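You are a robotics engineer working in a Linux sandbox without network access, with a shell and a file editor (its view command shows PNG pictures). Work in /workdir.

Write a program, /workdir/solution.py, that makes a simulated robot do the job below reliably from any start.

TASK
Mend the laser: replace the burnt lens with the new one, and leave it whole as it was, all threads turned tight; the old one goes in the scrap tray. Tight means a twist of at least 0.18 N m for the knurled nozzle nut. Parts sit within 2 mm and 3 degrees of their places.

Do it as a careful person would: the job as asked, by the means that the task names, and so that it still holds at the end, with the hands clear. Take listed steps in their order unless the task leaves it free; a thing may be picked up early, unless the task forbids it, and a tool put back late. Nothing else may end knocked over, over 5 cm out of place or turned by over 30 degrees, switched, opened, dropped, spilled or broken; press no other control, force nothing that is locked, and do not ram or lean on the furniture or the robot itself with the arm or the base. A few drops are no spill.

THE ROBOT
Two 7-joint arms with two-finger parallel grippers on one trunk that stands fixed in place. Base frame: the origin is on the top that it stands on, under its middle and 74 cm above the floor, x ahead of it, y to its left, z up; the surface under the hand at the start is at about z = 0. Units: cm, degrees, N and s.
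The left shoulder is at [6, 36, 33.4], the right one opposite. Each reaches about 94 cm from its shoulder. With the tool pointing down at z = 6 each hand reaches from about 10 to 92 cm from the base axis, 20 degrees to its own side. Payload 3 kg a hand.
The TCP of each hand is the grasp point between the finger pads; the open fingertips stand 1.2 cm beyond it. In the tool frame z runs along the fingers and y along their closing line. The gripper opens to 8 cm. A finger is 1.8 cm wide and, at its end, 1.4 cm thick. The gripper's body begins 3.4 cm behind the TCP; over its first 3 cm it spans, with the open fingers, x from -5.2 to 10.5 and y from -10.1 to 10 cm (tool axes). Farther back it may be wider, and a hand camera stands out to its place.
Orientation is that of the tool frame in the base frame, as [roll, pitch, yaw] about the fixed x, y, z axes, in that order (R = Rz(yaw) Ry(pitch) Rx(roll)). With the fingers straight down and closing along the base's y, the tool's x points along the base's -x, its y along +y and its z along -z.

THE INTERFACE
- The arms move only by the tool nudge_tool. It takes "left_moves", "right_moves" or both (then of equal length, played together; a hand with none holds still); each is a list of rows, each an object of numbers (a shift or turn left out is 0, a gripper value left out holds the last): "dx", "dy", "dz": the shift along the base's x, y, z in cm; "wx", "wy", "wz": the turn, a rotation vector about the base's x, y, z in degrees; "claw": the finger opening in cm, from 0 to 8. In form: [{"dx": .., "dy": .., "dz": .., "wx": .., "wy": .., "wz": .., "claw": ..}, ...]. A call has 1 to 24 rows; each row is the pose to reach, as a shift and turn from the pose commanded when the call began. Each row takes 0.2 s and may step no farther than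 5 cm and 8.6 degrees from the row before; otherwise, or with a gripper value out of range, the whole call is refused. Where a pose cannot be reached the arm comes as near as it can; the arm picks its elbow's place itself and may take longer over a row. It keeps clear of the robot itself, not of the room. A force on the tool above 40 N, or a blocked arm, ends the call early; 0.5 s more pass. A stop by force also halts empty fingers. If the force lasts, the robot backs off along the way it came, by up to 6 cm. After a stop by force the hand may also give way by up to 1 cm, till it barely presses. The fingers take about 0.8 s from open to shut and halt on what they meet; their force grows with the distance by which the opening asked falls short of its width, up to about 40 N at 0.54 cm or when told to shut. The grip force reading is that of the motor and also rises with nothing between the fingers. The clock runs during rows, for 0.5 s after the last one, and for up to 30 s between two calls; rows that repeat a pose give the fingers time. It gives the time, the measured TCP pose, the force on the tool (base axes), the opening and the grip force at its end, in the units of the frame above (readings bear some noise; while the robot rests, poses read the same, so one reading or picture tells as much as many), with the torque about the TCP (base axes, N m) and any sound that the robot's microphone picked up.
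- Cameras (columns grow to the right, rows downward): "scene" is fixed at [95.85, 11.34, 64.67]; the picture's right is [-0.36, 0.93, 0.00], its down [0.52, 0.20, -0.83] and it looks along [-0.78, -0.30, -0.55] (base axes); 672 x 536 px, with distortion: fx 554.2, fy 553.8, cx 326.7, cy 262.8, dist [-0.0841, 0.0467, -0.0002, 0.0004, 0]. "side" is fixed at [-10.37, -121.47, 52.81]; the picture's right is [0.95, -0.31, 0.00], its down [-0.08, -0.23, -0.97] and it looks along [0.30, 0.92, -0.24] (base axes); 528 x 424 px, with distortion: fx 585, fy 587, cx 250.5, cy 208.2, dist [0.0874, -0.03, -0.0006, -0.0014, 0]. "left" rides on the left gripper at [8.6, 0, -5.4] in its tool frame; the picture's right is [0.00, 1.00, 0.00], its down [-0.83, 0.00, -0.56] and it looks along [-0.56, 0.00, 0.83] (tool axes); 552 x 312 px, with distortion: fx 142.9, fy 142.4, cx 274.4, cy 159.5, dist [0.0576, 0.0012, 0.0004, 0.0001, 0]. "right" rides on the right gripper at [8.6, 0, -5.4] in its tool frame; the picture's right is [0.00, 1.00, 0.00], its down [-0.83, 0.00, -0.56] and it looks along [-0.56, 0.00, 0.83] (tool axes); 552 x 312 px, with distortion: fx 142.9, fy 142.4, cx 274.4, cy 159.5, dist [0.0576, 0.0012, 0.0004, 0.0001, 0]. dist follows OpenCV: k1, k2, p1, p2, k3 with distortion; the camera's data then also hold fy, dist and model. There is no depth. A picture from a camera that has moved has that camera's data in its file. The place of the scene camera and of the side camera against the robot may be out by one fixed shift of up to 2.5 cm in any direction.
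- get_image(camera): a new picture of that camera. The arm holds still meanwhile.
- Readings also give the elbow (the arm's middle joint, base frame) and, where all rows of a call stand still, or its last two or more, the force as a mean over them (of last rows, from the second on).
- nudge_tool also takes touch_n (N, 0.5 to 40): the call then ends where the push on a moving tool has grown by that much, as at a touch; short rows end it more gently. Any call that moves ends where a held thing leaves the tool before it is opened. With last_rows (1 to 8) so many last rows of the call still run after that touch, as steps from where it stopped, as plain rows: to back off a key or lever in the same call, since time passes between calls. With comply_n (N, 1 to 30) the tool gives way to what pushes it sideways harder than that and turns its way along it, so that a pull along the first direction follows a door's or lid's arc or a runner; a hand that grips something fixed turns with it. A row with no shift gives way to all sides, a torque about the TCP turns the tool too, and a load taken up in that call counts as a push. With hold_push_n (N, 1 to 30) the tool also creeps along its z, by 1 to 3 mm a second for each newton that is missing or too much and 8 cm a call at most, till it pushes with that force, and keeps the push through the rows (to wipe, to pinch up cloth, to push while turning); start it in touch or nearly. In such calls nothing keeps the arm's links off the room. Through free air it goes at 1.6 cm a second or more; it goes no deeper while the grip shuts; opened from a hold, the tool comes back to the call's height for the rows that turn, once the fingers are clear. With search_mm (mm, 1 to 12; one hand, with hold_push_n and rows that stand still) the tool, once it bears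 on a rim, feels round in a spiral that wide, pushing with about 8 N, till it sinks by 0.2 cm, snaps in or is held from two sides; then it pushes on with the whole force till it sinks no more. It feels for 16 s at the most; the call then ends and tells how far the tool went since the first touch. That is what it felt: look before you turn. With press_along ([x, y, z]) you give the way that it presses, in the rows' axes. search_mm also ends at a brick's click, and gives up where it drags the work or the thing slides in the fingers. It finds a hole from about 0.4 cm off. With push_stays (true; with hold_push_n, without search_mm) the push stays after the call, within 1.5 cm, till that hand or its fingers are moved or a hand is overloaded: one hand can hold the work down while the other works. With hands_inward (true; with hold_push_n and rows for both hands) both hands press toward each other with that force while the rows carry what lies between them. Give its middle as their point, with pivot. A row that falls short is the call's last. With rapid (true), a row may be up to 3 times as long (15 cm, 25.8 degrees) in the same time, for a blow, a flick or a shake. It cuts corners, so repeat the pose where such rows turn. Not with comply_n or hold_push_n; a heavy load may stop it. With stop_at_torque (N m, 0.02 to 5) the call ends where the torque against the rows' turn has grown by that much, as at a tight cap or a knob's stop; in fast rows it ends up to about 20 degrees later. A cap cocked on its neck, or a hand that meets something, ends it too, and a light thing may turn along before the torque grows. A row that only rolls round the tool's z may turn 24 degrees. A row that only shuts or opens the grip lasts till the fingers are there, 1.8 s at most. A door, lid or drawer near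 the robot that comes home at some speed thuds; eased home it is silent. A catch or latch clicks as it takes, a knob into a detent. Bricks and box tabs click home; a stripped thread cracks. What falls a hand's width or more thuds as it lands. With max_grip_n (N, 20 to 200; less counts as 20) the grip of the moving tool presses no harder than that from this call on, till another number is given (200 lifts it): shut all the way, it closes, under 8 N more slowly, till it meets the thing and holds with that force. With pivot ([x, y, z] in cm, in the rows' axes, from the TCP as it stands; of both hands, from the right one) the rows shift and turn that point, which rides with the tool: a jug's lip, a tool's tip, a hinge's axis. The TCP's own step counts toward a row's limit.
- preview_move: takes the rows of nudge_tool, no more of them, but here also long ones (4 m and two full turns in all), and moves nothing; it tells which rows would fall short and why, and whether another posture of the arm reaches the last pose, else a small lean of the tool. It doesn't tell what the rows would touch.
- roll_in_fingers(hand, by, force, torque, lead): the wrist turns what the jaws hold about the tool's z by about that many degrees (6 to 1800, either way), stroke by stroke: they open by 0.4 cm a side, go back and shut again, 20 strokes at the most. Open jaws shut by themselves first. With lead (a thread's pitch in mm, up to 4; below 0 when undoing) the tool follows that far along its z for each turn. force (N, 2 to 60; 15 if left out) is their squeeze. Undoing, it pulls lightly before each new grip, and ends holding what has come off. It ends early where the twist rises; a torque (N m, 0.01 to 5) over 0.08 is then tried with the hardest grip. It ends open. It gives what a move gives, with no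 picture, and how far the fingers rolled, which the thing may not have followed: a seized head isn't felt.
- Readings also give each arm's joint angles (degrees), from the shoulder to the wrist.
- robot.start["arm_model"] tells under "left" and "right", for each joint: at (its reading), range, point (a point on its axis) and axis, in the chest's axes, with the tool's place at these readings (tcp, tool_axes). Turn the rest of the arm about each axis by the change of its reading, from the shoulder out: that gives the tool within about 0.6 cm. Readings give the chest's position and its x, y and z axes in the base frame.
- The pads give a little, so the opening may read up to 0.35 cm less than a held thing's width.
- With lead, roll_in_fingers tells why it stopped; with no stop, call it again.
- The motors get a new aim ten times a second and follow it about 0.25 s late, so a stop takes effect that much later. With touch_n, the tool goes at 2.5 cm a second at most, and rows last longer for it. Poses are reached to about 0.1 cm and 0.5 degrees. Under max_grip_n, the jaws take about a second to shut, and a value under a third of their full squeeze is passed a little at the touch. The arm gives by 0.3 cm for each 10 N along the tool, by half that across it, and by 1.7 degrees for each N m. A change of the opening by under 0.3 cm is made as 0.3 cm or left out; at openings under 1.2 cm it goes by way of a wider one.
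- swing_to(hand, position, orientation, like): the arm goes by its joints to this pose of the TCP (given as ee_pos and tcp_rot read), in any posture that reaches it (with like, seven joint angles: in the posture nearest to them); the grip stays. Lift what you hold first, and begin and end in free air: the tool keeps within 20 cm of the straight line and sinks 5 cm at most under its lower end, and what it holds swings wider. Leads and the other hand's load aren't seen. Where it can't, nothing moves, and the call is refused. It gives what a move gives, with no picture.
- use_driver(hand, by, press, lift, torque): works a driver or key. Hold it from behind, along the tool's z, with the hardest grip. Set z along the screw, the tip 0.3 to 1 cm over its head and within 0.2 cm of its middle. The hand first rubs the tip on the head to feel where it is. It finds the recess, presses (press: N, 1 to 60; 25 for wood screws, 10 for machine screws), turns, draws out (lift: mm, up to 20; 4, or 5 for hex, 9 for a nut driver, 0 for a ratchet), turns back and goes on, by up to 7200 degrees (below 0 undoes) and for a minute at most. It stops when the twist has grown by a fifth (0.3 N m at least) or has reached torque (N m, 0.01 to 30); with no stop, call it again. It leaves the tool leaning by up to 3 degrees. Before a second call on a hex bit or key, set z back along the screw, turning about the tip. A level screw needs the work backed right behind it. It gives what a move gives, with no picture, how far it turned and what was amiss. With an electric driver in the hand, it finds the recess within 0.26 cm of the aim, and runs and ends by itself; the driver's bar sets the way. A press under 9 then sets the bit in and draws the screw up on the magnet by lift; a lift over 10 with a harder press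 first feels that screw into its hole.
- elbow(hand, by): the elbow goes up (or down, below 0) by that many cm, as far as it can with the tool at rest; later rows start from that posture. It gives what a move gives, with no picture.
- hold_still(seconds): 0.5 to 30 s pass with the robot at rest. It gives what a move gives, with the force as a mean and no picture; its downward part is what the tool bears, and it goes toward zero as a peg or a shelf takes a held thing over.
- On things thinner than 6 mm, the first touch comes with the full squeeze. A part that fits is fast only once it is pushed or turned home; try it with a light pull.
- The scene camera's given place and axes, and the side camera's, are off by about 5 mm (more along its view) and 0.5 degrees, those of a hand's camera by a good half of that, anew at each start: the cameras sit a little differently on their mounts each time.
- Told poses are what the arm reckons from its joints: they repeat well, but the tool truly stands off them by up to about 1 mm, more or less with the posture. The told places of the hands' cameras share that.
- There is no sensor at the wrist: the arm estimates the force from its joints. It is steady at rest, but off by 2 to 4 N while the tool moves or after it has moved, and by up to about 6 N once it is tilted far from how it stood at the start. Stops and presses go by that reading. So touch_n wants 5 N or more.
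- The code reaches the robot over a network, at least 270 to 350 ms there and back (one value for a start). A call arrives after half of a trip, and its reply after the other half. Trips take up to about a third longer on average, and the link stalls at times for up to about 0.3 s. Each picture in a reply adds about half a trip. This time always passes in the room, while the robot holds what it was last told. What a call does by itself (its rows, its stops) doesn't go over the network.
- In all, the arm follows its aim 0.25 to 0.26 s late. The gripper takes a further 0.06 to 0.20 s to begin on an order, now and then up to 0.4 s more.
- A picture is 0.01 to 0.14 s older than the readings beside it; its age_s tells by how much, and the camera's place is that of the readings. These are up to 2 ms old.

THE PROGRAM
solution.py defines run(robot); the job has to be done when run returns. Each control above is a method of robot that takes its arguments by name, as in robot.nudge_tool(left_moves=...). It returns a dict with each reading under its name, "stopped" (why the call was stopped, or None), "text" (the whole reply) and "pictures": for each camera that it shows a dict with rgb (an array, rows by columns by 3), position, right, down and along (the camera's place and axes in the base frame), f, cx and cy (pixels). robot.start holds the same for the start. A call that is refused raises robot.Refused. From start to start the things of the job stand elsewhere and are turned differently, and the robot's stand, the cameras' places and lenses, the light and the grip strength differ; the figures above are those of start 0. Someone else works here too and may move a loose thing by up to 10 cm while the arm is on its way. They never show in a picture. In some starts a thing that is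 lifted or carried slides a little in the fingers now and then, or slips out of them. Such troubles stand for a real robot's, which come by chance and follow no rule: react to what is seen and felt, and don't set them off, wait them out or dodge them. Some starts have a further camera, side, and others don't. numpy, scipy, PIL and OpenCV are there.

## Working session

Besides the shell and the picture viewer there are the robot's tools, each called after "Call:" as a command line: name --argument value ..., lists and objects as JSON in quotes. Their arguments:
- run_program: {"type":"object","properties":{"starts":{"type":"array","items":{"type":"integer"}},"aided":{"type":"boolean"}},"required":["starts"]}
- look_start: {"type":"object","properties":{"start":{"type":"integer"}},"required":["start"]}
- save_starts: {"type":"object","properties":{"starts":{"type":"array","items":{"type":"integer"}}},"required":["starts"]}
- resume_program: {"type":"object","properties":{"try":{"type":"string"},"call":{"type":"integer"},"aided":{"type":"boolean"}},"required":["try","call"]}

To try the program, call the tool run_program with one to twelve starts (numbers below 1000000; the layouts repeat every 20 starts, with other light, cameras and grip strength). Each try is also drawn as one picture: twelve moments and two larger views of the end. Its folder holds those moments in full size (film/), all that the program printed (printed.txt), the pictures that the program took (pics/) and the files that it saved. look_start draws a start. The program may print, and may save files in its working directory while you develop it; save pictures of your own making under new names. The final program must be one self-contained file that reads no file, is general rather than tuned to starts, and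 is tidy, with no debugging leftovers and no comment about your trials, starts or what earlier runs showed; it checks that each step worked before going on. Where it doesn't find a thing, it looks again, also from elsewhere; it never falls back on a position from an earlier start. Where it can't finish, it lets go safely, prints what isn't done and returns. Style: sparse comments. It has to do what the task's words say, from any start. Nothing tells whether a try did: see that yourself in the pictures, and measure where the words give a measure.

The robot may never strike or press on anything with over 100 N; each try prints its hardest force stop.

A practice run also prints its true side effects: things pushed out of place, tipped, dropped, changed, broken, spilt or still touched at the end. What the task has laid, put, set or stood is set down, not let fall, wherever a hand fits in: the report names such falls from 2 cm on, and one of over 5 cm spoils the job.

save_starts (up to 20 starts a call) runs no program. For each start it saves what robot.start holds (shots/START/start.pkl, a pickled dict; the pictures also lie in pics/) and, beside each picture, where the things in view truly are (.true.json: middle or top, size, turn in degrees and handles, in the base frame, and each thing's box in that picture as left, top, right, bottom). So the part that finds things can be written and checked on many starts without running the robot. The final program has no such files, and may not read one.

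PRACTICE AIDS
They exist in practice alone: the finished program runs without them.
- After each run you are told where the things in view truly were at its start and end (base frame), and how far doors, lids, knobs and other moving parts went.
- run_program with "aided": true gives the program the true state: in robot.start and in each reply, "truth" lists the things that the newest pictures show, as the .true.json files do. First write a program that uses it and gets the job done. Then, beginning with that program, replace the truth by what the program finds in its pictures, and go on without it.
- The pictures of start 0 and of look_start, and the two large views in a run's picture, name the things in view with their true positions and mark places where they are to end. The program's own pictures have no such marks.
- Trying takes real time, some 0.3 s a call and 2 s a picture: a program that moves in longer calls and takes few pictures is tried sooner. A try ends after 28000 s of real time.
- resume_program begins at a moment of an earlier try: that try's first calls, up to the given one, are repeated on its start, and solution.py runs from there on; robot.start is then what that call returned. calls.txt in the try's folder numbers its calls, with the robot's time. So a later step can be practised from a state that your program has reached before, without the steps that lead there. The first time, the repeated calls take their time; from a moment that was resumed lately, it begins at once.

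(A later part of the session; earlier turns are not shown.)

```bash
cd /workdir; for s in 1 3 4; do echo == $s; grep -n "tighten" runs/017_start$s/log.txt | cut -c1-230 | head -60; done
```

```text
== 1
369:[634|292]    l regrip<tighten<screw_on [25.77 -0.6  11.91] yaw 44.7 tilt 0.8 F [1.1, -3.7, -0.3] Tz 0.0 w 2.45 g 34.0 q1,3,7 -28 98 60 el [-11  18  54]  
370:[637|293]    l stroke<tighten<screw_on [26.05 -0.31 11.82] yaw -135.2 tilt 0.4 F [8.8, 7.3, 1.9] Tz -0.02 w 2.45 g 34.3 q1,3,7 -43 109 -95 el [ 4 23 64]  
371:[638|294]    l open<tighten<screw_on [26.04 -0.32 11.81] yaw -135.6 tilt 0.4 F [-1.5, -0.4, 1.7] Tz -0.08 w 3.25 g 0.1 q1,3,7 -43 109 -96 el [ 4 24 63]  
372:[642|295]    l regrip<tighten<screw_on [25.83 -0.58 11.86] yaw 57.9 tilt 0.7 F [5.6, -4.1, -0.1] Tz -0.08 w 2.5 g 33.8 q1,3,7 -28 98 73 el [-12  18  54]  
373:[645|296]    l stroke<tighten<screw_on [25.84 -0.55 11.82] yaw -122.0 tilt 0.5 F [5.7, -0.3, 1.5] Tz -0.01 w 2.48 g 33.4 q1,3,7 -40 108 -85 el [ 3 23 63]  
374:[647|297]    l open<tighten<screw_on [25.68 -0.51 11.82] yaw -122.1 tilt 0.7 F [-0.1, 0.6, 0.9] Tz -0.05 w 3.27 g 0.1 q1,3,7 -40 107 -85 el [ 3 23 63]  
375:[650|298]    l regrip<tighten<screw_on [25.8  -0.57 11.93] yaw 60.2 tilt 0.9 F [7.8, -6.9, -1.1] Tz 0.06 w 2.5 g 33.9 q1,3,7 -27 98 75 el [-12  18  54]  
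376:[654|299]    l stroke<tighten<screw_on [25.84 -0.55 11.82] yaw -120.0 tilt 0.5 F [2.7, -1.6, 0.5] Tz -0.08 w 2.5 g 34.1 q1,3,7 -40 107 -84 el [ 2 23 63]  
377:[656|300]    l open<tighten<screw_on [25.84 -0.56 11.81] yaw -120.1 tilt 0.4 F [-1.1, -1.0, 0.4] Tz -0.15 w 3.3 g 0.1 q1,3,7 -40 107 -84 el [ 3 23 63]  
378:[659|301]    l regrip<tighten<screw_on [25.82 -0.6  11.9 ] yaw 61.8 tilt 0.8 F [6.4, -4.9, -1.2] Tz 0.02 w 2.5 g 34.4 q1,3,7 -27 98 76 el [-12  18  54]  
379:[663|302]    l stroke<tighten<screw_on [25.85 -0.54 11.8 ] yaw -118.3 tilt 0.4 F [2.7, -1.9, 2.0] Tz 0.04 w 2.5 g 34.0 q1,3,7 -40 107 -82 el [ 2 23 63]  
380:[665|303]    l open<tighten<screw_on [25.86 -0.54 11.8 ] yaw -118.5 tilt 0.4 F [-0.3, 0.0, 2.1] Tz -0.14 w 3.2 g 0.1 q1,3,7 -40 107 -82 el [ 2 23 63]  
381:[669|304]    l regrip<tighten<screw_on [25.83 -0.56 11.87] yaw 61.9 tilt 0.8 F [6.8, -7.9, 0.5] Tz -0.07 w 2.5 g 34.3 q1,3,7 -27 98 76 el [-12  18  54]  
382:[672|305]    l stroke<tighten<screw_on [25.83 -0.54 11.83] yaw -118.0 tilt 0.4 F [5.2, -2.5, 0.3] Tz 0.08 w 2.5 g 34.2 q1,3,7 -40 107 -82 el [ 2 23 63]  
383:[675|306]    l open<tighten<screw_on [25.83 -0.54 11.83] yaw -118.1 tilt 0.4 F [0.2, -2.5, 0.4] Tz -0.13 w 3.2 g 0.1 q1,3,7 -40 107 -82 el [ 2 23 63]  
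384:[678|307]    l regrip<tighten<screw_on [25.81 -0.59 11.83] yaw 61.3 tilt 0.9 F [7.5, -5.0, 0.4] Tz 0.01 w 2.5 g 33.6 q1,3,7 -27 98 76 el [-12  18  53]  
385:[680|308]    l stroke<tighten<screw_on [25.71 -0.36 11.81] yaw -28.6 tilt 0.5 F [-0.9, 4.0, 2.6] Tz 0.1 w 2.5 g 33.9 q1,3,7 -30 100 -8 el [-6 19 59]  
386:[682|309]    l open<tighten<screw_on [25.71 -0.36 11.81] yaw -28.6 tilt 0.5 F [-0.7, -1.2, 1.1] Tz -0.12 w 3.2 g 0.0 q1,3,7 -30 100 -8 el [-6 19 59]  
442:[791|354]    l regrip<tighten<screw_on [ 25.9  -11.47  12.07] yaw 41.1 tilt 0.2 F [1.2, -1.0, 3.3] Tz -0.07 w 2.48 g 33.9 q1,3,7 -42 110 69 el [-7 14 54]  
443:[793|355]    l stroke<tighten<screw_on [ 25.91 -11.41  11.98] yaw -138.8 tilt 0.4 F [0.7, 0.9, 3.1] Tz 0.05 w 2.48 g 33.2 q1,3,7 -65 135 -91 el [ 4 18 60]  
444:[795|356]    l open<tighten<screw_on [ 25.92 -11.41  11.97] yaw -138.9 tilt 0.4 F [0.6, -1.8, -0.7] Tz 0.01 w 3.27 g 0.1 q1,3,7 -65 135 -92 el [ 4 18 60]  
445:[798|357]    l regrip<tighten<screw_on [ 25.82 -11.56  11.74] yaw 50.4 tilt 0.1 F [0.9, -1.2, 2.6] Tz -0.03 w 2.45 g 33.8 q1,3,7 -43 111 79 el [-6 14 54]  
446:[802|358]    l stroke<tighten<screw_on [ 25.86 -11.48  11.62] yaw -129.6 tilt 0.2 F [2.2, -2.0, -3.6] Tz -0.13 w 2.48 g 34.1 q1,3,7 -68 137 -82 el [ 5 18 60]  
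447:[805|359]    l open<tighten<screw_on [ 25.86 -11.47  11.73] yaw -129.6 tilt 0.2 F [1.9, -0.6, -0.4] Tz -0.09 w 3.27 g 0.1 q1,3,7 -68 137 -82 el [ 5 18 60]  
448:[808|360]    l regrip<tighten<screw_on [ 25.85 -11.52  11.87] yaw 49.6 tilt 0.4 F [1.0, -2.2, -0.3] Tz 0.11 w 2.48 g 34.0 q1,3,7 -42 111 78 el [-6 14 54]  
449:[812|361]    l stroke<tighten<screw_on [ 25.82 -11.48  11.72] yaw -130.1 tilt 0.1 F [3.7, -0.8, 0.1] Tz 0.21 w 2.48 g 34.2 q1,3,7 -68 137 -82 el [ 5 18 60]  
450:[814|362]    l open<tighten<screw_on [ 25.84 -11.48  11.82] yaw -130.7 tilt 0.2 F [1.0, 0.0, -0.2] Tz -0.13 w 3.27 g 0.1 q1,3,7 -68 137 -83 el [ 5 18 60]  
451:[817|363]    l regrip<tighten<screw_on [ 25.84 -11.52  11.84] yaw 49.7 tilt 0.1 F [2.7, -3.2, 0.6] Tz 0.06 w 2.48 g 33.9 q1,3,7 -42 111 78 el [-6 14 54]  
452:[819|364]    l stroke<tighten<screw_on [ 25.9  -11.44  11.75] yaw -39.8 tilt 0.2 F [3.6, 0.3, 0.5] Tz 0.26 w 2.45 g 33.8 q1,3,7 -52 122 -2 el [-1 16 58]  
453:[821|365]    l open<tighten<screw_on [ 25.86 -11.45  11.83] yaw -40.4 tilt 0.2 F [1.2, 0.0, 1.1] Tz -0.09 w 3.25 g 0.2 q1,3,7 -52 122 -3 el [-1 16 58]  
466:[839|376]    l regrip<tighten<finish [25.86 -0.5  11.79] yaw 52.9 tilt 0.1 F [0.0, -1.7, 1.4] Tz -0.02 w 2.45 g 34.0 q1,3,7 -37 105 87 el [ 1 22 63]  
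467:[843|377]    l stroke<tighten<finish [25.87 -0.49 11.74] yaw -127.2 tilt 0.2 F [1.0, -0.1, 2.5] Tz -0.08 w 2.48 g 33.9 q1,3,7 -64 128 -75 el [ 8 26 64]  
468:[844|378]    l open<tighten<finish [25.87 -0.49 11.73] yaw -127.4 tilt 0.1 F [2.0, -1.5, 0.2] Tz -0.04 w 3.27 g 0.0 q1,3,7 -64 128 -75 el [ 8 26 64]  
469:[848|379]    l regrip<tighten<finish [25.87 -0.49 11.9 ] yaw 45.3 tilt 0.2 F [0.5, -1.6, 0.5] Tz 0.0 w 2.45 g 34.0 q1,3,7 -38 106 82 el [ 2 23 63]  
470:[851|380]    l stroke<tighten<finish [25.85 -0.49 11.82] yaw -134.6 tilt 0.1 F [0.8, -2.0, -0.5] Tz 0.21 w 2.45 g 33.9 q1,3,7 -68 131 -80 el [ 9 26 64]  
471:[852|381]    l open<tighten<finish [25.85 -0.49 11.82] yaw -135.2 tilt 0.1 F [-0.5, -0.8, -0.4] Tz -0.01 w 3.25 g 0.0 q1,3,7 -68 131 -81 el [ 9 26 64]  
472:[856|382]    l regrip<tighten<finish [25.84 -0.49 11.91] yaw 43.3 tilt 0.2 F [1.0, -3.0, 0.2] Tz 0.03 w 2.45 g 33.7 q1,3,7 -39 106 82 el [ 3 23 63]  
473:[858|383]    l stroke<tighten<finish [25.87 -0.44 11.82] yaw -46.3 tilt 0.1 F [0.4, -3.3, 1.0] Tz 0.3 w 2.45 g 34.6 q1,3,7 -54 119 4 el [ 7 25 64]  
474:[860|384]    l open<tighten<finish [25.87 -0.44 11.82] yaw -47.0 tilt 0.1 F [0.0, -2.9, 0.9] Tz -0.06 w 3.25 g 0.0 q1,3,7 -55 119 3 el [ 7 25 64]  
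== 3
329:[566|262]    l regrip<tighten<screw_on [26.11 -0.54 11.83] yaw -7.0 tilt 0.1 F [3.8, -2.8, 0.8] Tz -0.19 w 2.46 g 31.3 q1,3,7 11 49 60 el [13 28 64]  
330:[569|263]    l stroke<tighten<screw_on [25.99 -0.52 11.79] yaw 172.5 tilt 0.1 F [-1.8, -5.5, -1.0] Tz -0.15 w 2.46 g 31.2 q1,3,7 -20 75 -99 el [20 33 63]  
331:[570|264]    l open<tighten<screw_on [26.08 -0.46 11.8 ] yaw 173.0 tilt 0.1 F [0.4, -3.0, -0.6] Tz -0.19 w 3.26 g 0.1 q1,3,7 -20 75 -99 el [20 33 63]  
332:[574|265]    l regrip<tighten<screw_on [26.06 -0.52 11.89] yaw 9.6 tilt 0.3 F [1.5, -2.6, -0.7] Tz -0.07 w 2.51 g 30.6 q1,3,7 13 46 76 el [13 28 65]  
333:[577|266]    l stroke<tighten<screw_on [26.07 -0.5  11.88] yaw -170.5 tilt 0.4 F [2.4, -0.8, -1.8] Tz 0.02 w 2.53 g 31.1 q1,3,7 -18 74 -87 el [18 32 64]  
334:[578|267]    l open<tighten<screw_on [26.07 -0.51 11.88] yaw -170.6 tilt 0.4 F [3.5, 0.2, -1.9] Tz -0.18 w 3.21 g 0.1 q1,3,7 -18 74 -87 el [18 32 64]  
335:[582|268]    l regrip<tighten<screw_on [26.08 -0.52 11.78] yaw 13.6 tilt 0.2 F [2.8, -1.2, -0.9] Tz -0.14 w 2.51 g 30.6 q1,3,7 15 45 81 el [13 28 64]  
336:[585|269]    l stroke<tighten<screw_on [26.06 -0.52 11.79] yaw -166.3 tilt 0.3 F [0.2, -0.1, 1.9] Tz 0.1 w 2.51 g 30.5 q1,3,7 -16 72 -84 el [18 31 64]  
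337:[587|270]    l open<tighten<screw_on [26.06 -0.52 11.79] yaw -166.4 tilt 0.2 F [1.6, -1.5, -0.6] Tz -0.17 w 3.3 g 0.0 q1,3,7 -16 72 -84 el [18 31 64]  
338:[590|271]    l regrip<tighten<screw_on [26.1  -0.51 11.86] yaw 15.1 tilt 0.1 F [1.0, -2.7, -1.0] Tz -0.06 w 2.46 g 31.0 q1,3,7 15 45 82 el [13 28 65]  
339:[592|272]    l stroke<tighten<screw_on [26.01 -0.48 11.79] yaw -74.9 tilt 0.1 F [2.0, -2.3, 0.5] Tz 0.26 w 2.49 g 30.5 q1,3,7 2 57 -5 el [14 29 64]  
340:[593|273]    l open<tighten<screw_on [26.08 -0.57 11.76] yaw -75.5 tilt 0.1 F [1.9, -0.8, -0.1] Tz -0.07 w 3.28 g 0.0 q1,3,7 2 57 -5 el [14 29 64]  
396:[696|318]    l regrip<tighten<screw_on [ 26.02 -11.54  11.84] yaw -8.3 tilt 0.6 F [0.1, -3.4, 0.3] Tz -0.06 w 2.46 g 31.2 q1,3,7 41 25 68 el [16 23 61]  
397:[698|319]    l stroke<tighten<screw_on [ 26.03 -11.54  11.78] yaw 171.5 tilt 0.4 F [3.7, -3.4, -2.4] Tz 0.01 w 2.46 g 31.4 q1,3,7 9 56 -93 el [24 26 59]  
398:[700|320]    l open<tighten<screw_on [ 26.03 -11.55  11.78] yaw 171.4 tilt 0.4 F [1.3, -0.4, -2.4] Tz -0.12 w 3.26 g 0.2 q1,3,7 9 56 -93 el [24 26 59]  
399:[703|321]    l regrip<tighten<screw_on [ 26.03 -11.55  11.89] yaw 2.5 tilt 0.3 F [2.1, -2.9, -1.4] Tz -0.12 w 2.51 g 30.4 q1,3,7 43 23 78 el [16 22 62]  
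400:[706|322]    l stroke<tighten<screw_on [ 26.02 -11.54  11.88] yaw -177.7 tilt 0.6 F [2.0, -0.5, 4.5] Tz -0.04 w 2.51 g 31.1 q1,3,7 12 53 -84 el [23 26 60]  
401:[708|323]    l open<tighten<screw_on [ 26.01 -11.5   11.83] yaw -177.8 tilt 0.6 F [2.2, -0.1, 0.3] Tz -0.1 w 3.3 g 0.1 q1,3,7 12 53 -84 el [23 26 60]  
402:[712|324]    l regrip<tighten<screw_on [ 26.06 -11.53  11.85] yaw 3.9 tilt 0.4 F [0.8, -2.0, -1.0] Tz -0.12 w 2.51 g 30.9 q1,3,7 44 22 79 el [16 22 62]  
403:[715|325]    l stroke<tighten<screw_on [ 26.04 -11.53  11.85] yaw -176.2 tilt 0.5 F [3.7, -5.3, -0.3] Tz -0.05 w 2.51 g 31.1 q1,3,7 12 53 -83 el [23 26 60]  
404:[716|326]    l open<tighten<screw_on [ 26.01 -11.46  11.8 ] yaw -176.3 tilt 0.5 F [2.5, -2.9, -0.3] Tz -0.17 w 3.21 g 0.0 q1,3,7 12 53 -83 el [23 26 60]  
405:[720|327]    l regrip<tighten<screw_on [ 26.02 -11.54  11.83] yaw 4.1 tilt 0.3 F [1.0, -3.5, 0.9] Tz -0.17 w 2.51 g 30.5 q1,3,7 44 22 79 el [16 22 61]  
406:[724|328]    l stroke<tighten<screw_on [ 26.07 -11.55  11.82] yaw -176.2 tilt 0.5 F [4.0, -5.2, -0.5] Tz -0.1 w 2.53 g 31.3 q1,3,7 12 53 -83 el [23 26 60]  
407:[726|329]    l open<tighten<screw_on [ 26.07 -11.55  11.81] yaw -176.4 tilt 0.5 F [1.9, 0.1, -0.5] Tz -0.27 w 3.21 g 0.1 q1,3,7 12 53 -83 el [23 26 60]  
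408:[730|330]    l regrip<tighten<screw_on [ 26.08 -11.55  11.85] yaw 4.4 tilt 0.6 F [3.6, -4.4, -0.3] Tz -0.14 w 2.51 g 31.1 q1,3,7 44 22 79 el [16 22 61]  
409:[733|331]    l stroke<tighten<screw_on [ 26.03 -11.55  11.8 ] yaw -175.6 tilt 0.6 F [3.6, -2.9, 0.2] Tz 0.1 w 2.53 g 30.4 q1,3,7 13 52 -82 el [22 26 60]  
410:[734|332]    l open<tighten<screw_on [ 26.05 -11.48  11.73] yaw -175.8 tilt 0.6 F [1.2, -0.7, -1.0] Tz -0.08 w 3.21 g 0.1 q1,3,7 13 52 -83 el [22 26 60]  
411:[738|333]    l regrip<tighten<screw_on [ 26.05 -11.52  11.85] yaw 4.8 tilt 0.5 F [0.5, -3.1, 2.1] Tz -0.09 w 2.51 g 31.4 q1,3,7 45 22 80 el [16 22 62]  
412:[741|334]    l stroke<tighten<screw_on [ 26.   -11.54  11.88] yaw -175.6 tilt 0.7 F [1.0, -1.1, 4.8] Tz -0.06 w 2.53 g 30.8 q1,3,7 13 52 -83 el [22 26 60]  
413:[743|335]    l open<tighten<screw_on [ 26.   -11.53  11.86] yaw -175.7 tilt 0.6 F [0.1, -2.1, 0.5] Tz -0.2 w 3.21 g 0.0 q1,3,7 13 52 -83 el [22 26 60]  
414:[747|336]    l regrip<tighten<screw_on [ 26.05 -11.53  11.83] yaw 4.8 tilt 0.4 F [1.5, -5.1, 0.3] Tz -0.11 w 2.51 g 30.9 q1,3,7 45 21 80 el [16 22 61]  
415:[749|337]    l stroke<tighten<screw_on [ 26.05 -11.53  11.83] yaw -175.3 tilt 0.4 F [4.6, -4.3, 2.2] Tz 0.01 w 2.53 g 30.8 q1,3,7 13 52 -83 el [22 26 60]  
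416:[751|338]    l open<tighten<screw_on [ 26.04 -11.53  11.83] yaw -175.4 tilt 0.3 F [1.4, -1.4, 1.2] Tz -0.15 w 3.21 g 0.1 q1,3,7 13 52 -83 el [22 25 60]  
417:[755|339]    l regrip<tighten<screw_on [ 26.02 -11.53  11.77] yaw 5.0 tilt 0.6 F [1.1, -5.9, -0.7] Tz -0.11 w 2.51 g 31.5 q1,3,7 45 21 80 el [16 22 61]  
418:[758|340]    l stroke<tighten<screw_on [ 26.02 -11.53  11.8 ] yaw -174.7 tilt 0.5 F [2.7, -4.1, -0.1] Tz -0.03 w 2.51 g 31.2 q1,3,7 14 51 -82 el [22 25 60]  
419:[760|341]    l open<tighten<screw_on [ 25.95 -11.46  11.7 ] yaw -174.8 tilt 0.5 F [2.2, -1.2, -0.9] Tz -0.24 w 3.19 g 0.0 q1,3,7 14 51 -82 el [22 25 60]  
420:[763|342]    l regrip<tighten<screw_on [ 26.   -11.55  11.88] yaw 5.1 tilt 0.4 F [2.5, -3.9, 1.8] Tz -0.07 w 2.51 g 31.1 q1,3,7 46 21 80 el [15 22 62]  
421:[765|343]    l stroke<tighten<screw_on [ 26.   -11.48  11.91] yaw -84.8 tilt 0.6 F [0.1, -3.0, 0.6] Tz -0.01 w 2.51 g 30.4 q1,3,7 31 35 -3 el [18 23 61]  
422:[766|344]    l open<tighten<screw_on [ 26.   -11.48  11.91] yaw -84.9 tilt 0.6 F [0.8, -3.0, 0.3] Tz -0.24 w 3.19 g 0.0 q1,3,7 31 35 -3 el [18 23 61]  
434:[784|354]    l regrip<tighten<finish [26.   -0.55 11.88] yaw 25.7 tilt 0.1 F [0.8, -3.6, 0.6] Tz -0.17 w 2.46 g 30.8 q1,3,7 22 38 91 el [12 28 65]  
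435:[787|355]    l stroke<tighten<finish [26.03 -0.53 11.82] yaw -154.6 tilt 0.3 F [-1.8, 2.8, 1.7] Tz -0.06 w 2.49 g 31.0 q1,3,7 0 59 -84 el [14 29 64]  
436:[789|356]    l open<tighten<finish [26.03 -0.53 11.82] yaw -154.6 tilt 0.3 F [0.9, -0.1, 0.0] Tz -0.19 w 3.3 g 0.0 q1,3,7 0 59 -84 el [14 29 64]  
437:[792|357]    l regrip<tighten<finish [26.02 -0.55 11.84] yaw 26.8 tilt 0.3 F [-0.5, 0.8, 0.1] Tz -0.07 w 2.49 g 31.1 q1,3,7 22 38 93 el [12 28 64]  
438:[796|358]    l stroke<tighten<finish [25.98 -0.56 11.81] yaw -153.3 tilt 0.4 F [-2.1, 0.1, 1.1] Tz 0.0 w 2.51 g 31.0 q1,3,7 1 58 -83 el [14 29 64]  
439:[798|359]    l open<tighten<finish [25.98 -0.56 11.8 ] yaw -153.4 tilt 0.4 F [1.0, -2.4, -0.3] Tz -0.19 w 3.3 g 0.0 q1,3,7 1 58 -83 el [14 29 64]  
440:[801|360]    l regrip<tighten<finish [26.07 -0.53 11.88] yaw 27.8 tilt 0.1 F [-0.7, -0.7, -2.4] Tz -0.05 w 2.51 g 30.8 q1,3,7 23 37 94 el [12 28 64]  
441:[804|361]    l stroke<tighten<finish [26.04 -0.54 11.84] yaw -152.5 tilt 0.2 F [-2.1, 2.1, 1.0] Tz 0.01 w 2.51 g 31.3 q1,3,7 2 57 -83 el [14 29 64]  
442:[806|362]    l open<tighten<finish [26.08 -0.59 11.84] yaw -152.6 tilt 0.2 F [0.9, -0.9, -0.4] Tz -0.13 w 3.21 g 0.1 q1,3,7 2 57 -82 el [14 29 64]  
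443:[809|363]    l regrip<tighten<finish [26.03 -0.53 11.83] yaw 27.6 tilt 0.1 F [1.3, -1.7, -0.1] Tz -0.16 w 2.51 g 30.8 q1,3,7 24 37 93 el [12 28 64]  
444:[812|364]    l stroke<tighten<finish [26.05 -0.51 11.81] yaw -152.4 tilt 0.2 F [-0.3, 0.0, 0.4] Tz -0.1 w 2.53 g 30.8 q1,3,7 2 57 -82 el [14 29 64]  
445:[814|365]    l open<tighten<finish [26.05 -0.51 11.81] yaw -152.4 tilt 0.1 F [1.8, -2.0, -0.8] Tz -0.29 w 3.21 g 0.0 q1,3,7 2 57 -82 el [14 29 64]  
446:[817|366]    l regrip<tighten<finish [26.01 -0.54 11.8 ] yaw 27.5 tilt 0.3 F [2.0, -0.6, -1.9] Tz -0.1 w 2.51 g 31.0 q1,3,7 24 36 94 el [12 28 64]  
447:[819|367]    l stroke<tighten<finish [26.14 -0.61 11.74] yaw -36.8 tilt 0.2 F [2.0, -1.3, 0.6] Tz -0.1 w 2.51 g 31.5 q1,3,7 19 41 30 el [12 28 64] stopped in row 5 (left hand): the force on the tool passed its limit at 40 N (t
448:[820|368]    l open<tighten<finish [26.14 -0.61 11.74] yaw -36.9 tilt 0.2 F [2.1, -0.8, 0.7] Tz -0.17 w 3.3 g 0.0 q1,3,7 19 41 30 el [12 28 64]  
449:[823|369]    l regrip<tighten<finish [26.11 -0.47 11.89] yaw 30.4 tilt 0.1 F [0.4, 0.4, 1.4] Tz -0.11 w 2.51 g 30.3 q1,3,7 25 35 95 el [12 28 64]  
450:[826|370]    l stroke<tighten<finish [26.07 -0.51 11.81] yaw -149.4 tilt 0.3 F [-0.6, 1.2, 4.2] Tz 0.09 w 2.51 g 30.7 q1,3,7 10 49 -82 el [13 28 64]  
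451:[828|371]    l open<tighten<finish [26.07 -0.5  11.8 ] yaw -149.4 tilt 0.3 F [2.9, -2.5, 0.9] Tz -0.17 w 3.19 g 0.1 q1,3,7 10 49 -82 el [13 28 64]  
452:[832|372]    l regrip<tighten<finish [26.08 -0.5  11.83] yaw 29.8 tilt 0.3 F [0.5, 0.8, 0.9] Tz 0.01 w 2.51 g 30.8 q1,3,7 28 32 95 el [12 28 65]  
453:[834|373]    l stroke<tighten<finish [26.09 -0.64 11.82] yaw -59.7 tilt 0.2 F [-1.1, -4.4, -0.2] Tz 0.12 w 2.51 g 31.4 q1,3,7 22 38 6 el [12 28 64]  
454:[836|374]    l open<tighten<finish [26.09 -0.64 11.82] yaw -59.8 tilt 0.2 F [2.3, -1.6, -0.2] Tz -0.2 w 3.19 g 0.0 q1,3,7 22 38 6 el [12 28 64]  
== 4
405:[671|327]    l regrip<tighten<screw_on [20.95 -5.59 11.86] yaw 19.5 tilt 0.1 F [-1.0, 1.4, 1.9] Tz 0.13 w 2.44 g 45.0 q1,3,7 59 10 92 el [11 25 64]  
406:[674|328]    l stroke<tighten<screw_on [20.95 -5.59 11.82] yaw -160.4 tilt 0.2 F [-1.6, -1.4, -0.4] Tz 0.02 w 2.44 g 45.0 q1,3,7 45 24 -85 el [12 26 64]  
407:[675|329]    l open<tighten<screw_on [20.95 -5.59 11.81] yaw -160.4 tilt 0.2 F [-1.9, -1.0, -0.2] Tz 0.0 w 3.24 g 0.0 q1,3,7 45 24 -85 el [12 26 64]  
408:[679|330]    l regrip<tighten<screw_on [20.95 -5.59 11.84] yaw 22.2 tilt 0.2 F [-0.7, 2.8, 0.6] Tz 0.11 w 2.44 g 45.2 q1,3,7 60 9 94 el [11 25 64]  
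409:[682|331]    l stroke<tighten<screw_on [20.92 -5.6  11.83] yaw -158.2 tilt 0.2 F [-0.4, -0.4, 1.0] Tz -0.11 w 2.44 g 45.8 q1,3,7 46 23 -83 el [11 26 64]  
410:[683|332]    l open<tighten<screw_on [20.92 -5.6  11.83] yaw -158.2 tilt 0.2 F [0.0, -0.5, 0.8] Tz -0.03 w 3.25 g 0.0 q1,3,7 46 23 -83 el [11 26 64]  
411:[687|333]    l regrip<tighten<screw_on [20.91 -5.6  11.82] yaw 22.4 tilt 0.1 F [0.6, -0.1, 1.2] Tz 0.02 w 2.44 g 44.9 q1,3,7 61 9 94 el [10 25 64]  
412:[691|334]    l stroke<tighten<screw_on [20.91 -5.6  11.81] yaw -157.8 tilt 0.0 F [0.2, 0.1, 2.1] Tz 0.08 w 2.44 g 44.8 q1,3,7 45 24 -83 el [12 26 64]  
413:[692|335]    l open<tighten<screw_on [20.89 -5.61 11.84] yaw -157.3 tilt 0.0 F [-0.4, 0.7, 1.2] Tz 0.06 w 3.25 g 0.2 q1,3,7 46 24 -82 el [12 26 64]  
414:[696|336]    l regrip<tighten<screw_on [20.95 -5.59 11.8 ] yaw 22.3 tilt 0.3 F [-0.6, 0.8, 2.0] Tz 0.09 w 2.44 g 45.3 q1,3,7 60 9 94 el [11 25 64]  
415:[700|337]    l stroke<tighten<screw_on [20.93 -5.59 11.78] yaw -157.8 tilt 0.1 F [1.9, -1.8, 0.7] Tz 0.13 w 2.44 g 45.2 q1,3,7 46 23 -83 el [12 26 64]  
416:[702|338]    l open<tighten<screw_on [20.93 -5.59 11.78] yaw -157.9 tilt 0.1 F [1.0, 0.2, 0.7] Tz 0.15 w 3.25 g 0.0 q1,3,7 46 23 -83 el [12 26 64]  
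417:[705|339]    l regrip<tighten<screw_on [20.92 -5.59 11.79] yaw 22.9 tilt 0.2 F [-1.0, 0.5, 0.8] Tz 0.14 w 2.44 g 45.0 q1,3,7 61 9 94 el [10 25 64]  
418:[707|340]    l stroke<tighten<screw_on [20.96 -5.61 11.79] yaw -50.5 tilt 0.1 F [2.4, -0.5, -0.5] Tz 0.08 w 2.46 g 45.0 q1,3,7 53 16 23 el [11 25 64] stopped in row 5 (left hand): the torque grew by the amount asked 
419:[709|341]    l open<tighten<screw_on [20.96 -5.61 11.79] yaw -50.4 tilt 0.0 F [1.3, 0.2, -0.6] Tz 0.18 w 3.25 g 0.1 q1,3,7 53 16 23 el [11 25 64]  
420:[712|342]    l regrip<tighten<screw_on [20.98 -5.57 11.86] yaw 24.3 tilt 0.2 F [-1.9, -0.5, -0.4] Tz 0.16 w 2.48 g 44.5 q1,3,7 59 10 97 el [11 25 64]  
421:[715|343]    l stroke<tighten<screw_on [20.94 -5.61 11.83] yaw -155.8 tilt 0.2 F [-0.8, -1.0, 0.0] Tz 0.15 w 2.46 g 45.2 q1,3,7 39 30 -79 el [12 26 64]  
422:[716|344]    l open<tighten<screw_on [20.94 -5.61 11.83] yaw -155.8 tilt 0.2 F [0.1, -0.5, -0.4] Tz 0.13 w 3.25 g 0.1 q1,3,7 39 30 -79 el [12 26 64]  
423:[720|345]    l regrip<tighten<screw_on [20.99 -5.6  11.85] yaw 20.9 tilt 0.3 F [1.2, 0.1, 0.6] Tz 0.24 w 2.44 g 45.1 q1,3,7 56 14 94 el [11 25 64]  
424:[724|346]    l stroke<tighten<screw_on [20.95 -5.61 11.8 ] yaw -159.4 tilt 0.1 F [-1.3, 2.3, 3.1] Tz 0.1 w 2.44 g 44.8 q1,3,7 40 28 -83 el [12 26 64]  
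425:[725|347]    l open<tighten<screw_on [20.95 -5.61 11.8 ] yaw -159.4 tilt 0.1 F [-1.0, 0.5, 0.2] Tz 0.17 w 3.25 g 0.1 q1,3,7 40 28 -83 el [12 26 64]  
426:[729|348]    l regrip<tighten<screw_on [20.94 -5.62 11.82] yaw 21.5 tilt 0.1 F [-1.5, 1.4, -0.3] Tz 0.03 w 2.44 g 45.1 q1,3,7 57 13 94 el [11 25 64]  
427:[731|349]    l stroke<tighten<screw_on [20.98 -5.62 11.83] yaw -46.1 tilt 0.2 F [-1.5, 0.0, -0.4] Tz 0.39 w 2.46 g 44.4 q1,3,7 49 20 28 el [11 26 64] stopped in row 5 (left hand): the torque grew by the amount asked 
428:[732|350]    l open<tighten<screw_on [20.96 -5.63 11.82] yaw -46.3 tilt 0.2 F [-1.4, -0.1, -0.5] Tz 0.19 w 3.25 g 0.1 q1,3,7 49 20 28 el [11 26 64]  
429:[734|351]    l regrip<tighten<screw_on [20.99 -5.59 11.82] yaw 23.9 tilt 0.1 F [1.4, -1.8, -0.9] Tz 0.31 w 2.46 g 45.0 q1,3,7 56 14 97 el [11 25 64]  
430:[737|352]    l stroke<tighten<screw_on [20.98 -5.65 11.82] yaw -66.4 tilt 0.3 F [0.7, 0.1, 1.8] Tz -0.1 w 2.48 g 44.9 q1,3,7 46 23 8 el [12 26 64]  
431:[738|353]    l open<tighten<screw_on [20.98 -5.65 11.82] yaw -66.4 tilt 0.3 F [0.6, -0.5, 1.0] Tz -0.03 w 3.25 g 0.1 q1,3,7 46 23 8 el [12 26 64]  
432:[741|354]    l regrip<tighten<screw_on [20.95 -5.58 11.91] yaw 23.0 tilt 0.0 F [-1.4, 0.4, 0.4] Tz 0.22 w 2.46 g 45.4 q1,3,7 54 15 96 el [11 25 64]  
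433:[743|355]    l stroke<tighten<screw_on [20.95 -5.63 11.88] yaw -66.9 tilt 0.3 F [-0.4, -2.3, 0.6] Tz 0.27 w 2.46 g 44.7 q1,3,7 45 24 8 el [12 26 64]  
434:[744|356]    l open<tighten<screw_on [20.95 -5.63 11.87] yaw -66.9 tilt 0.3 F [-0.1, -1.3, 0.5] Tz 0.17 w 3.25 g 0.0 q1,3,7 45 24 8 el [12 26 64]  
435:[747|357]    l regrip<tighten<screw_on [20.92 -5.58 11.79] yaw 22.6 tilt 0.0 F [0.4, 2.5, 0.5] Tz 0.15 w 2.46 g 44.8 q1,3,7 53 16 96 el [11 25 64]  
436:[749|358]    l stroke<tighten<screw_on [20.98 -5.66 11.81] yaw -67.4 tilt 0.2 F [-1.3, -0.9, -0.5] Tz 0.1 w 2.46 g 45.1 q1,3,7 43 26 8 el [12 26 64]  
437:[750|359]    l open<tighten<screw_on [20.97 -5.61 11.79] yaw -67.4 tilt 0.2 F [0.3, -0.4, 1.7] Tz 0.1 w 3.25 g 0.1 q1,3,7 43 26 8 el [12 26 64]  
438:[752|360]    l regrip<tighten<screw_on [20.98 -5.57 11.86] yaw 22.5 tilt 0.1 F [2.0, -0.3, -0.9] Tz 0.14 w 2.46 g 44.5 q1,3,7 52 17 96 el [11 25 64]  
439:[755|361]    l stroke<tighten<screw_on [20.96 -5.61 11.87] yaw -67.6 tilt 0.4 F [0.0, -0.7, -0.4] Tz 0.01 w 2.46 g 44.8 q1,3,7 48 21 7 el [11 26 64]  
440:[756|362]    l open<tighten<screw_on [20.96 -5.61 11.86] yaw -67.6 tilt 0.4 F [0.1, -0.7, -0.7] Tz -0.01 w 3.25 g 0.0 q1,3,7 48 21 6 el [11 26 64]  
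441:[759|363]    l regrip<tighten<screw_on [20.97 -5.58 11.87] yaw 23.4 tilt 0.1 F [0.1, 1.5, 1.7] Tz 0.11 w 2.48 g 45.0 q1,3,7 56 14 96 el [11 25 64]  
442:[761|364]    l stroke<tighten<screw_on [20.96 -5.64 11.86] yaw -66.5 tilt 0.4 F [-0.6, 1.0, -0.1] Tz -0.12 w 2.48 g 45.0 q1,3,7 46 23 8 el [12 26 64]  
443:[762|365]    l open<tighten<screw_on [20.96 -5.63 11.86] yaw -66.5 tilt 0.4 F [0.0, 1.0, -0.9] Tz -0.09 w 3.27 g 0.0 q1,3,7 46 23 8 el [12 26 64]  
444:[765|366]    l regrip<tighten<screw_on [20.94 -5.6  11.78] yaw 22.9 tilt 0.1 F [-2.4, 1.7, 2.3] Tz 0.18 w 2.46 g 44.9 q1,3,7 54 15 96 el [11 25 64]  
445:[767|367]    l stroke<tighten<screw_on [20.96 -5.64 11.78] yaw -66.9 tilt 0.4 F [-1.6, -1.2, 0.6] Tz 0.24 w 2.48 g 44.4 q1,3,7 45 24 8 el [12 26 64]  
446:[769|368]    l open<tighten<screw_on [20.96 -5.64 11.78] yaw -67.0 tilt 0.4 F [-0.3, -0.5, 0.4] Tz 0.08 w 3.27 g 0.0 q1,3,7 45 24 8 el [12 26 64]  
```

```bash
cd /workdir; ls runs | tr '\n' ' '; echo; grep -n "def screw_on" -A48 /tmp/src_v1/f_job.py; ls runs/017_start4 | head -30
```

```text
002_start0 003_start1 004_start1 005_start1 006_start1 007_start1 008_start0 008_start12 008_start13 008_start14 008_start17 008_start19 008_start2 008_start3 008_start4 008_start6 008_start8 008_start9 009_start15 009_start4 010_start1 010_start13 010_start4 011_start13 012_start0 012_start10 012_start11 012_start12 012_start13 012_start16 012_start17 012_start18 012_start2 012_start3 012_start5 012_start7 013_start18 013_start4 014_start16 014_start4 015_start16 015_start4 016_start1 016_start10 016_start14 016_start17 016_start2 016_start5 016_start6 016_start7 016_start8 016_start9 017_start1 017_start3 017_start4 
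511:    def screw_on(self, nut):
512-        arm = self.arm
513-        for _ in range(3):
514-            arm.nudge([{"dz": -0.1}])
515-            start = arm.tool
516-            angle = arm.stroke(-1)
517-            if not arm.pulls_free(0.5):
518-                break
519-            arm.roll(angle)
520-            arm.lower(start)
521-        else:
522-            raise Mishap("the nut's thread does not catch")
523-        arm.part = None
524-        self.note_fitted([nut])
525-        turned = angle
526-        while turned < 1.4 * 360 * THREAD_DEPTH / PITCH:
527-            arm.regrip(-1, angle)
528-            angle = arm.stroke(-1, stop_at_torque=0.2)
529-            turned += angle
530-            if arm.stopped and turned > 0.8 * 360 * THREAD_DEPTH / PITCH:
531-                break
532-        arm.regrip(-1, angle - 144)
533-        self.tighten()
534-
535-    def tighten(self):
536-        arm = self.arm
537-        for _ in range(3):
538-            arm.call("roll_in_fingers", hand=arm.side, by=90, force=60, torque=FINAL_TORQUE,
539-                     lead=10 * PITCH)
540-            if "torque asked" in (arm.stopped or ""):
541-                return
542-        raise GiveUp("a nut does not come tight")
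543-
544-    def finish(self):
545-        """The first nut is tried again, since the second may have eased it."""
546-        nut = self.nuts[1]
547-        self.approach_fitted(nut)
548-        self.tighten()
549-        self.arm.move(raised(self.arm.tool, 7), 1.5)
550-        view = self.look()
551-        for part in self.nuts + [self.plate]:
552-            if not self.is_seated(part, view):
553-                raise GiveUp(f"the {part.name} does not sit right")
554-
555-    def let_go(self):
556-        arm = self.arm
557-        if arm is None:
558-            return
559-        try:
calls.pkl
calls.txt
film
film.png
log.txt
pics
printed.txt
solution.py
v001.pkl
v002.pkl
v003.pkl
v004.pkl
v005.pkl
v006.pkl
v007.pkl
v008.pkl
v009.pkl
v010.pkl
v011.pkl
v012.pkl
v013.pkl
v014.pkl
v015.pkl
v016.pkl
v017.pkl
v018.pkl
v019.pkl
v020.pkl
v021.pkl
v022.pkl
```

```bash
cd /workdir; sed -n 375,406p runs/017_start4/log.txt | cut -c1-250; cat runs/017_start4/printed.txt | tail -5
```

```text
[596|300]    l move<travel<install [20.95 -5.6  14.66] yaw -90.1 tilt 0.0 F [0.2, 0.9, -0.2] Tz 0.02 w 2.44 g 44.9 q1,3,7 58 12 -19 el [ 9 27 65]  
[596|301] look 43 measure_grip<install<transfer lag [ 0.02 -0.02  0.02] true held [0.22 0.03 0.78] tilt 0
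[596|301]    fit <genexpr><measure_grip<install at [20.94 -5.67 13.07] d [0.   0.   0.01] [0. 0. 0.] support 0.71
[596|301]    fit <genexpr><measure_grip<install at [20.92 -5.27 13.31] d [ 0.33 -0.02 -0.23] [-0.    2.73  0.  ] support 0.88
[596|301] -> measure_grip nozzle nut None held [ 0.35 -0.04  1.37] tilt 2.7 [([21.0, -5.4, 13.9], 47.0, 0), ([34.1, -25.9, 0.8], -4.0, 0)]
[598|302]    l settle<install<transfer [20.97 -5.84 12.83] yaw -90.1 tilt 0.1 F [0.1, -0.7, -0.6] Tz 0.19 w 2.44 g 44.8 q1,3,7 58 12 -18 el [10 26 64]  
[599|303]    l settle<install<transfer [20.97 -5.96 12.87] yaw -90.1 tilt 0.1 F [0.0, -0.2, -0.3] Tz 0.18 w 2.44 g 45.1 q1,3,7 58 12 -18 el [10 26 64]  
[600|304]    l settle<install<transfer [20.97 -5.84 12.95] yaw -90.1 tilt 0.1 F [0.2, -1.1, -1.9] Tz 0.17 w 2.44 g 44.4 q1,3,7 58 12 -18 el [10 26 64]  
[602|305]    l settle<install<transfer [20.87 -5.84 12.81] yaw -90.1 tilt 0.4 F [0.2, -1.2, -0.3] Tz 0.16 w 2.44 g 45.2 q1,3,7 58 12 -19 el [10 26 64]  
[603|306]    l lower<install<transfer [20.87 -5.92 12.67] yaw -90.1 tilt 0.4 F [-0.7, -0.1, 1.1] Tz 0.17 w 2.44 g 45.0 q1,3,7 58 12 -19 el [10 26 64] stopped in row 3 (left hand): the force on the tool changed by as much as was asked 
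[605|307]    l lower<install<transfer [20.93 -5.92 12.67] yaw -90.1 tilt 0.1 F [-0.2, -1.5, 0.7] Tz 0.01 w 2.44 g 44.6 q1,3,7 58 12 -18 el [10 26 64] stopped in row 5 (left hand): the force on the tool changed by as much as was asked 
[610|308]    l feel_in<install<transfer [20.94 -5.68 12.01] yaw -90.0 tilt 0.0 F [-1.2, -0.1, 0.9] Tz 0.09 w 2.44 g 44.7 q1,3,7 58 12 -18 el [11 25 64] stopped in row 3 (left hand): it sank and bears again, or is held from two sides ['the left tool w
[611|309]    l roll<screw_on<install [20.97 -5.6  11.99] yaw 25.1 tilt 0.2 F [0.4, 3.9, 1.3] Tz 0.04 w 2.48 g 45.0 q1,3,7 66 4 96 el [10 25 64]  
[612|310]    l screw_on<install<transfer [20.97 -5.6  11.99] yaw 25.2 tilt 0.2 F [-0.7, 4.8, 3.9] Tz 0.08 w 2.48 g 44.7 q1,3,7 66 4 96 el [10 25 64]  
[616|311]    l stroke<screw_on<install [20.93 -5.58 11.91] yaw 100.4 tilt 0.2 F [-0.5, 3.9, 5.4] Tz 0.12 w 2.48 g 45.0 q1,3,7 37 31 -183 el [12 26 64]  
[617|312]    l pulls_free<screw_on<install [20.93 -5.58 11.91] yaw 100.3 tilt 0.2 F [0.0, 1.0, 0.6] Tz 0.17 w 2.48 g 44.8 q1,3,7 37 32 -183 el [12 26 64] stopped in row 5 (left hand): the force on the tool changed by as much as was asked 
[619|313]    l open<screw_on<install [20.93 -5.58 11.91] yaw 100.3 tilt 0.2 F [0.9, -0.9, 0.1] Tz 0.13 w 3.29 g 0.0 q1,3,7 37 32 -183 el [12 26 64]  
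[620|314]    l settle<screw_on<install [20.93 -5.57 11.91] yaw 100.3 tilt 0.2 F [0.8, -0.8, 0.2] Tz 0.13 w 3.29 g 0.1 q1,3,7 37 32 -183 el [12 26 64]  
[624|315]    l regrip<screw_on<install [20.9  -5.61 11.82] yaw 21.1 tilt 0.2 F [-0.9, -0.1, 1.6] Tz 0.03 w 2.46 g 44.7 q1,3,7 61 8 93 el [11 25 64]  
[628|316]    l stroke<screw_on<install [20.95 -5.6  11.76] yaw 96.1 tilt 0.1 F [-0.9, 1.3, 0.8] Tz -0.02 w 2.46 g 45.0 q1,3,7 34 35 -186 el [13 26 64]  
[632|317]    l regrip<screw_on<install [20.92 -5.61 11.82] yaw 19.8 tilt 0.0 F [1.0, -0.6, 0.5] Tz 0.09 w 2.49 g 44.6 q1,3,7 60 10 92 el [11 25 64]  
[635|318]    l stroke<screw_on<install [20.94 -5.6  11.74] yaw 94.6 tilt 0.0 F [-1.7, -1.0, 1.4] Tz 0.15 w 2.49 g 45.1 q1,3,7 36 32 -188 el [12 26 64]  
[640|319]    l regrip<screw_on<install [20.98 -5.56 11.84] yaw 20.6 tilt 0.1 F [0.2, 0.7, 2.0] Tz 0.07 w 2.44 g 45.0 q1,3,7 61 8 92 el [10 25 64]  
[643|320]    l stroke<screw_on<install [20.95 -5.54 11.78] yaw 95.1 tilt 0.0 F [-0.7, 5.9, 0.9] Tz -0.08 w 2.44 g 44.6 q1,3,7 34 35 -187 el [13 26 64]  
[648|321]    l regrip<screw_on<install [20.91 -5.59 11.83] yaw 20.0 tilt 0.1 F [-0.3, 2.0, 1.7] Tz 0.08 w 2.5 g 44.9 q1,3,7 60 10 92 el [11 25 64]  
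[651|322]    l stroke<screw_on<install [20.94 -5.64 11.73] yaw 94.8 tilt 0.1 F [-1.2, 0.8, 1.1] Tz 0.04 w 2.5 g 45.3 q1,3,7 32 37 -187 el [13 26 64]  
[656|323]    l regrip<screw_on<install [20.93 -5.59 11.82] yaw 19.4 tilt 0.3 F [0.5, 0.3, 0.8] Tz 0.15 w 2.44 g 45.5 q1,3,7 59 11 92 el [11 25 64]  
[659|324]    l stroke<screw_on<install [20.94 -5.6  11.75] yaw 94.5 tilt 0.0 F [-0.6, 0.6, 0.9] Tz 0.01 w 2.44 g 44.9 q1,3,7 31 38 -187 el [13 26 64]  
[663|325]    l regrip<screw_on<install [20.91 -5.61 11.87] yaw 18.9 tilt 0.3 F [-0.7, -1.1, 1.2] Tz 0.12 w 2.49 g 45.2 q1,3,7 58 12 92 el [11 25 64]  
[666|326]    l stroke<screw_on<install [20.95 -5.62 11.8 ] yaw 93.8 tilt 0.1 F [-1.5, -1.0, 0.9] Tz 0.14 w 2.49 g 44.6 q1,3,7 34 35 -188 el [13 26 64]  
[671|327]    l regrip<tighten<screw_on [20.95 -5.59 11.86] yaw 19.5 tilt 0.1 F [-1.0, 1.4, 1.9] Tz 0.13 w 2.44 g 45.0 q1,3,7 59 10 92 el [11 25 64]  
[674|328]    l stroke<tighten<screw_on [20.95 -5.59 11.82] yaw -160.4 tilt 0.2 F [-1.6, -1.4, -0.4] Tz 0.02 w 2.44 g 45.0 q1,3,7 45 24 -85 el [12 26 64]  
Stopped: a nut does not come tight. Not done: fit the nozzle nut; fit the nozzle nut; check the head
```

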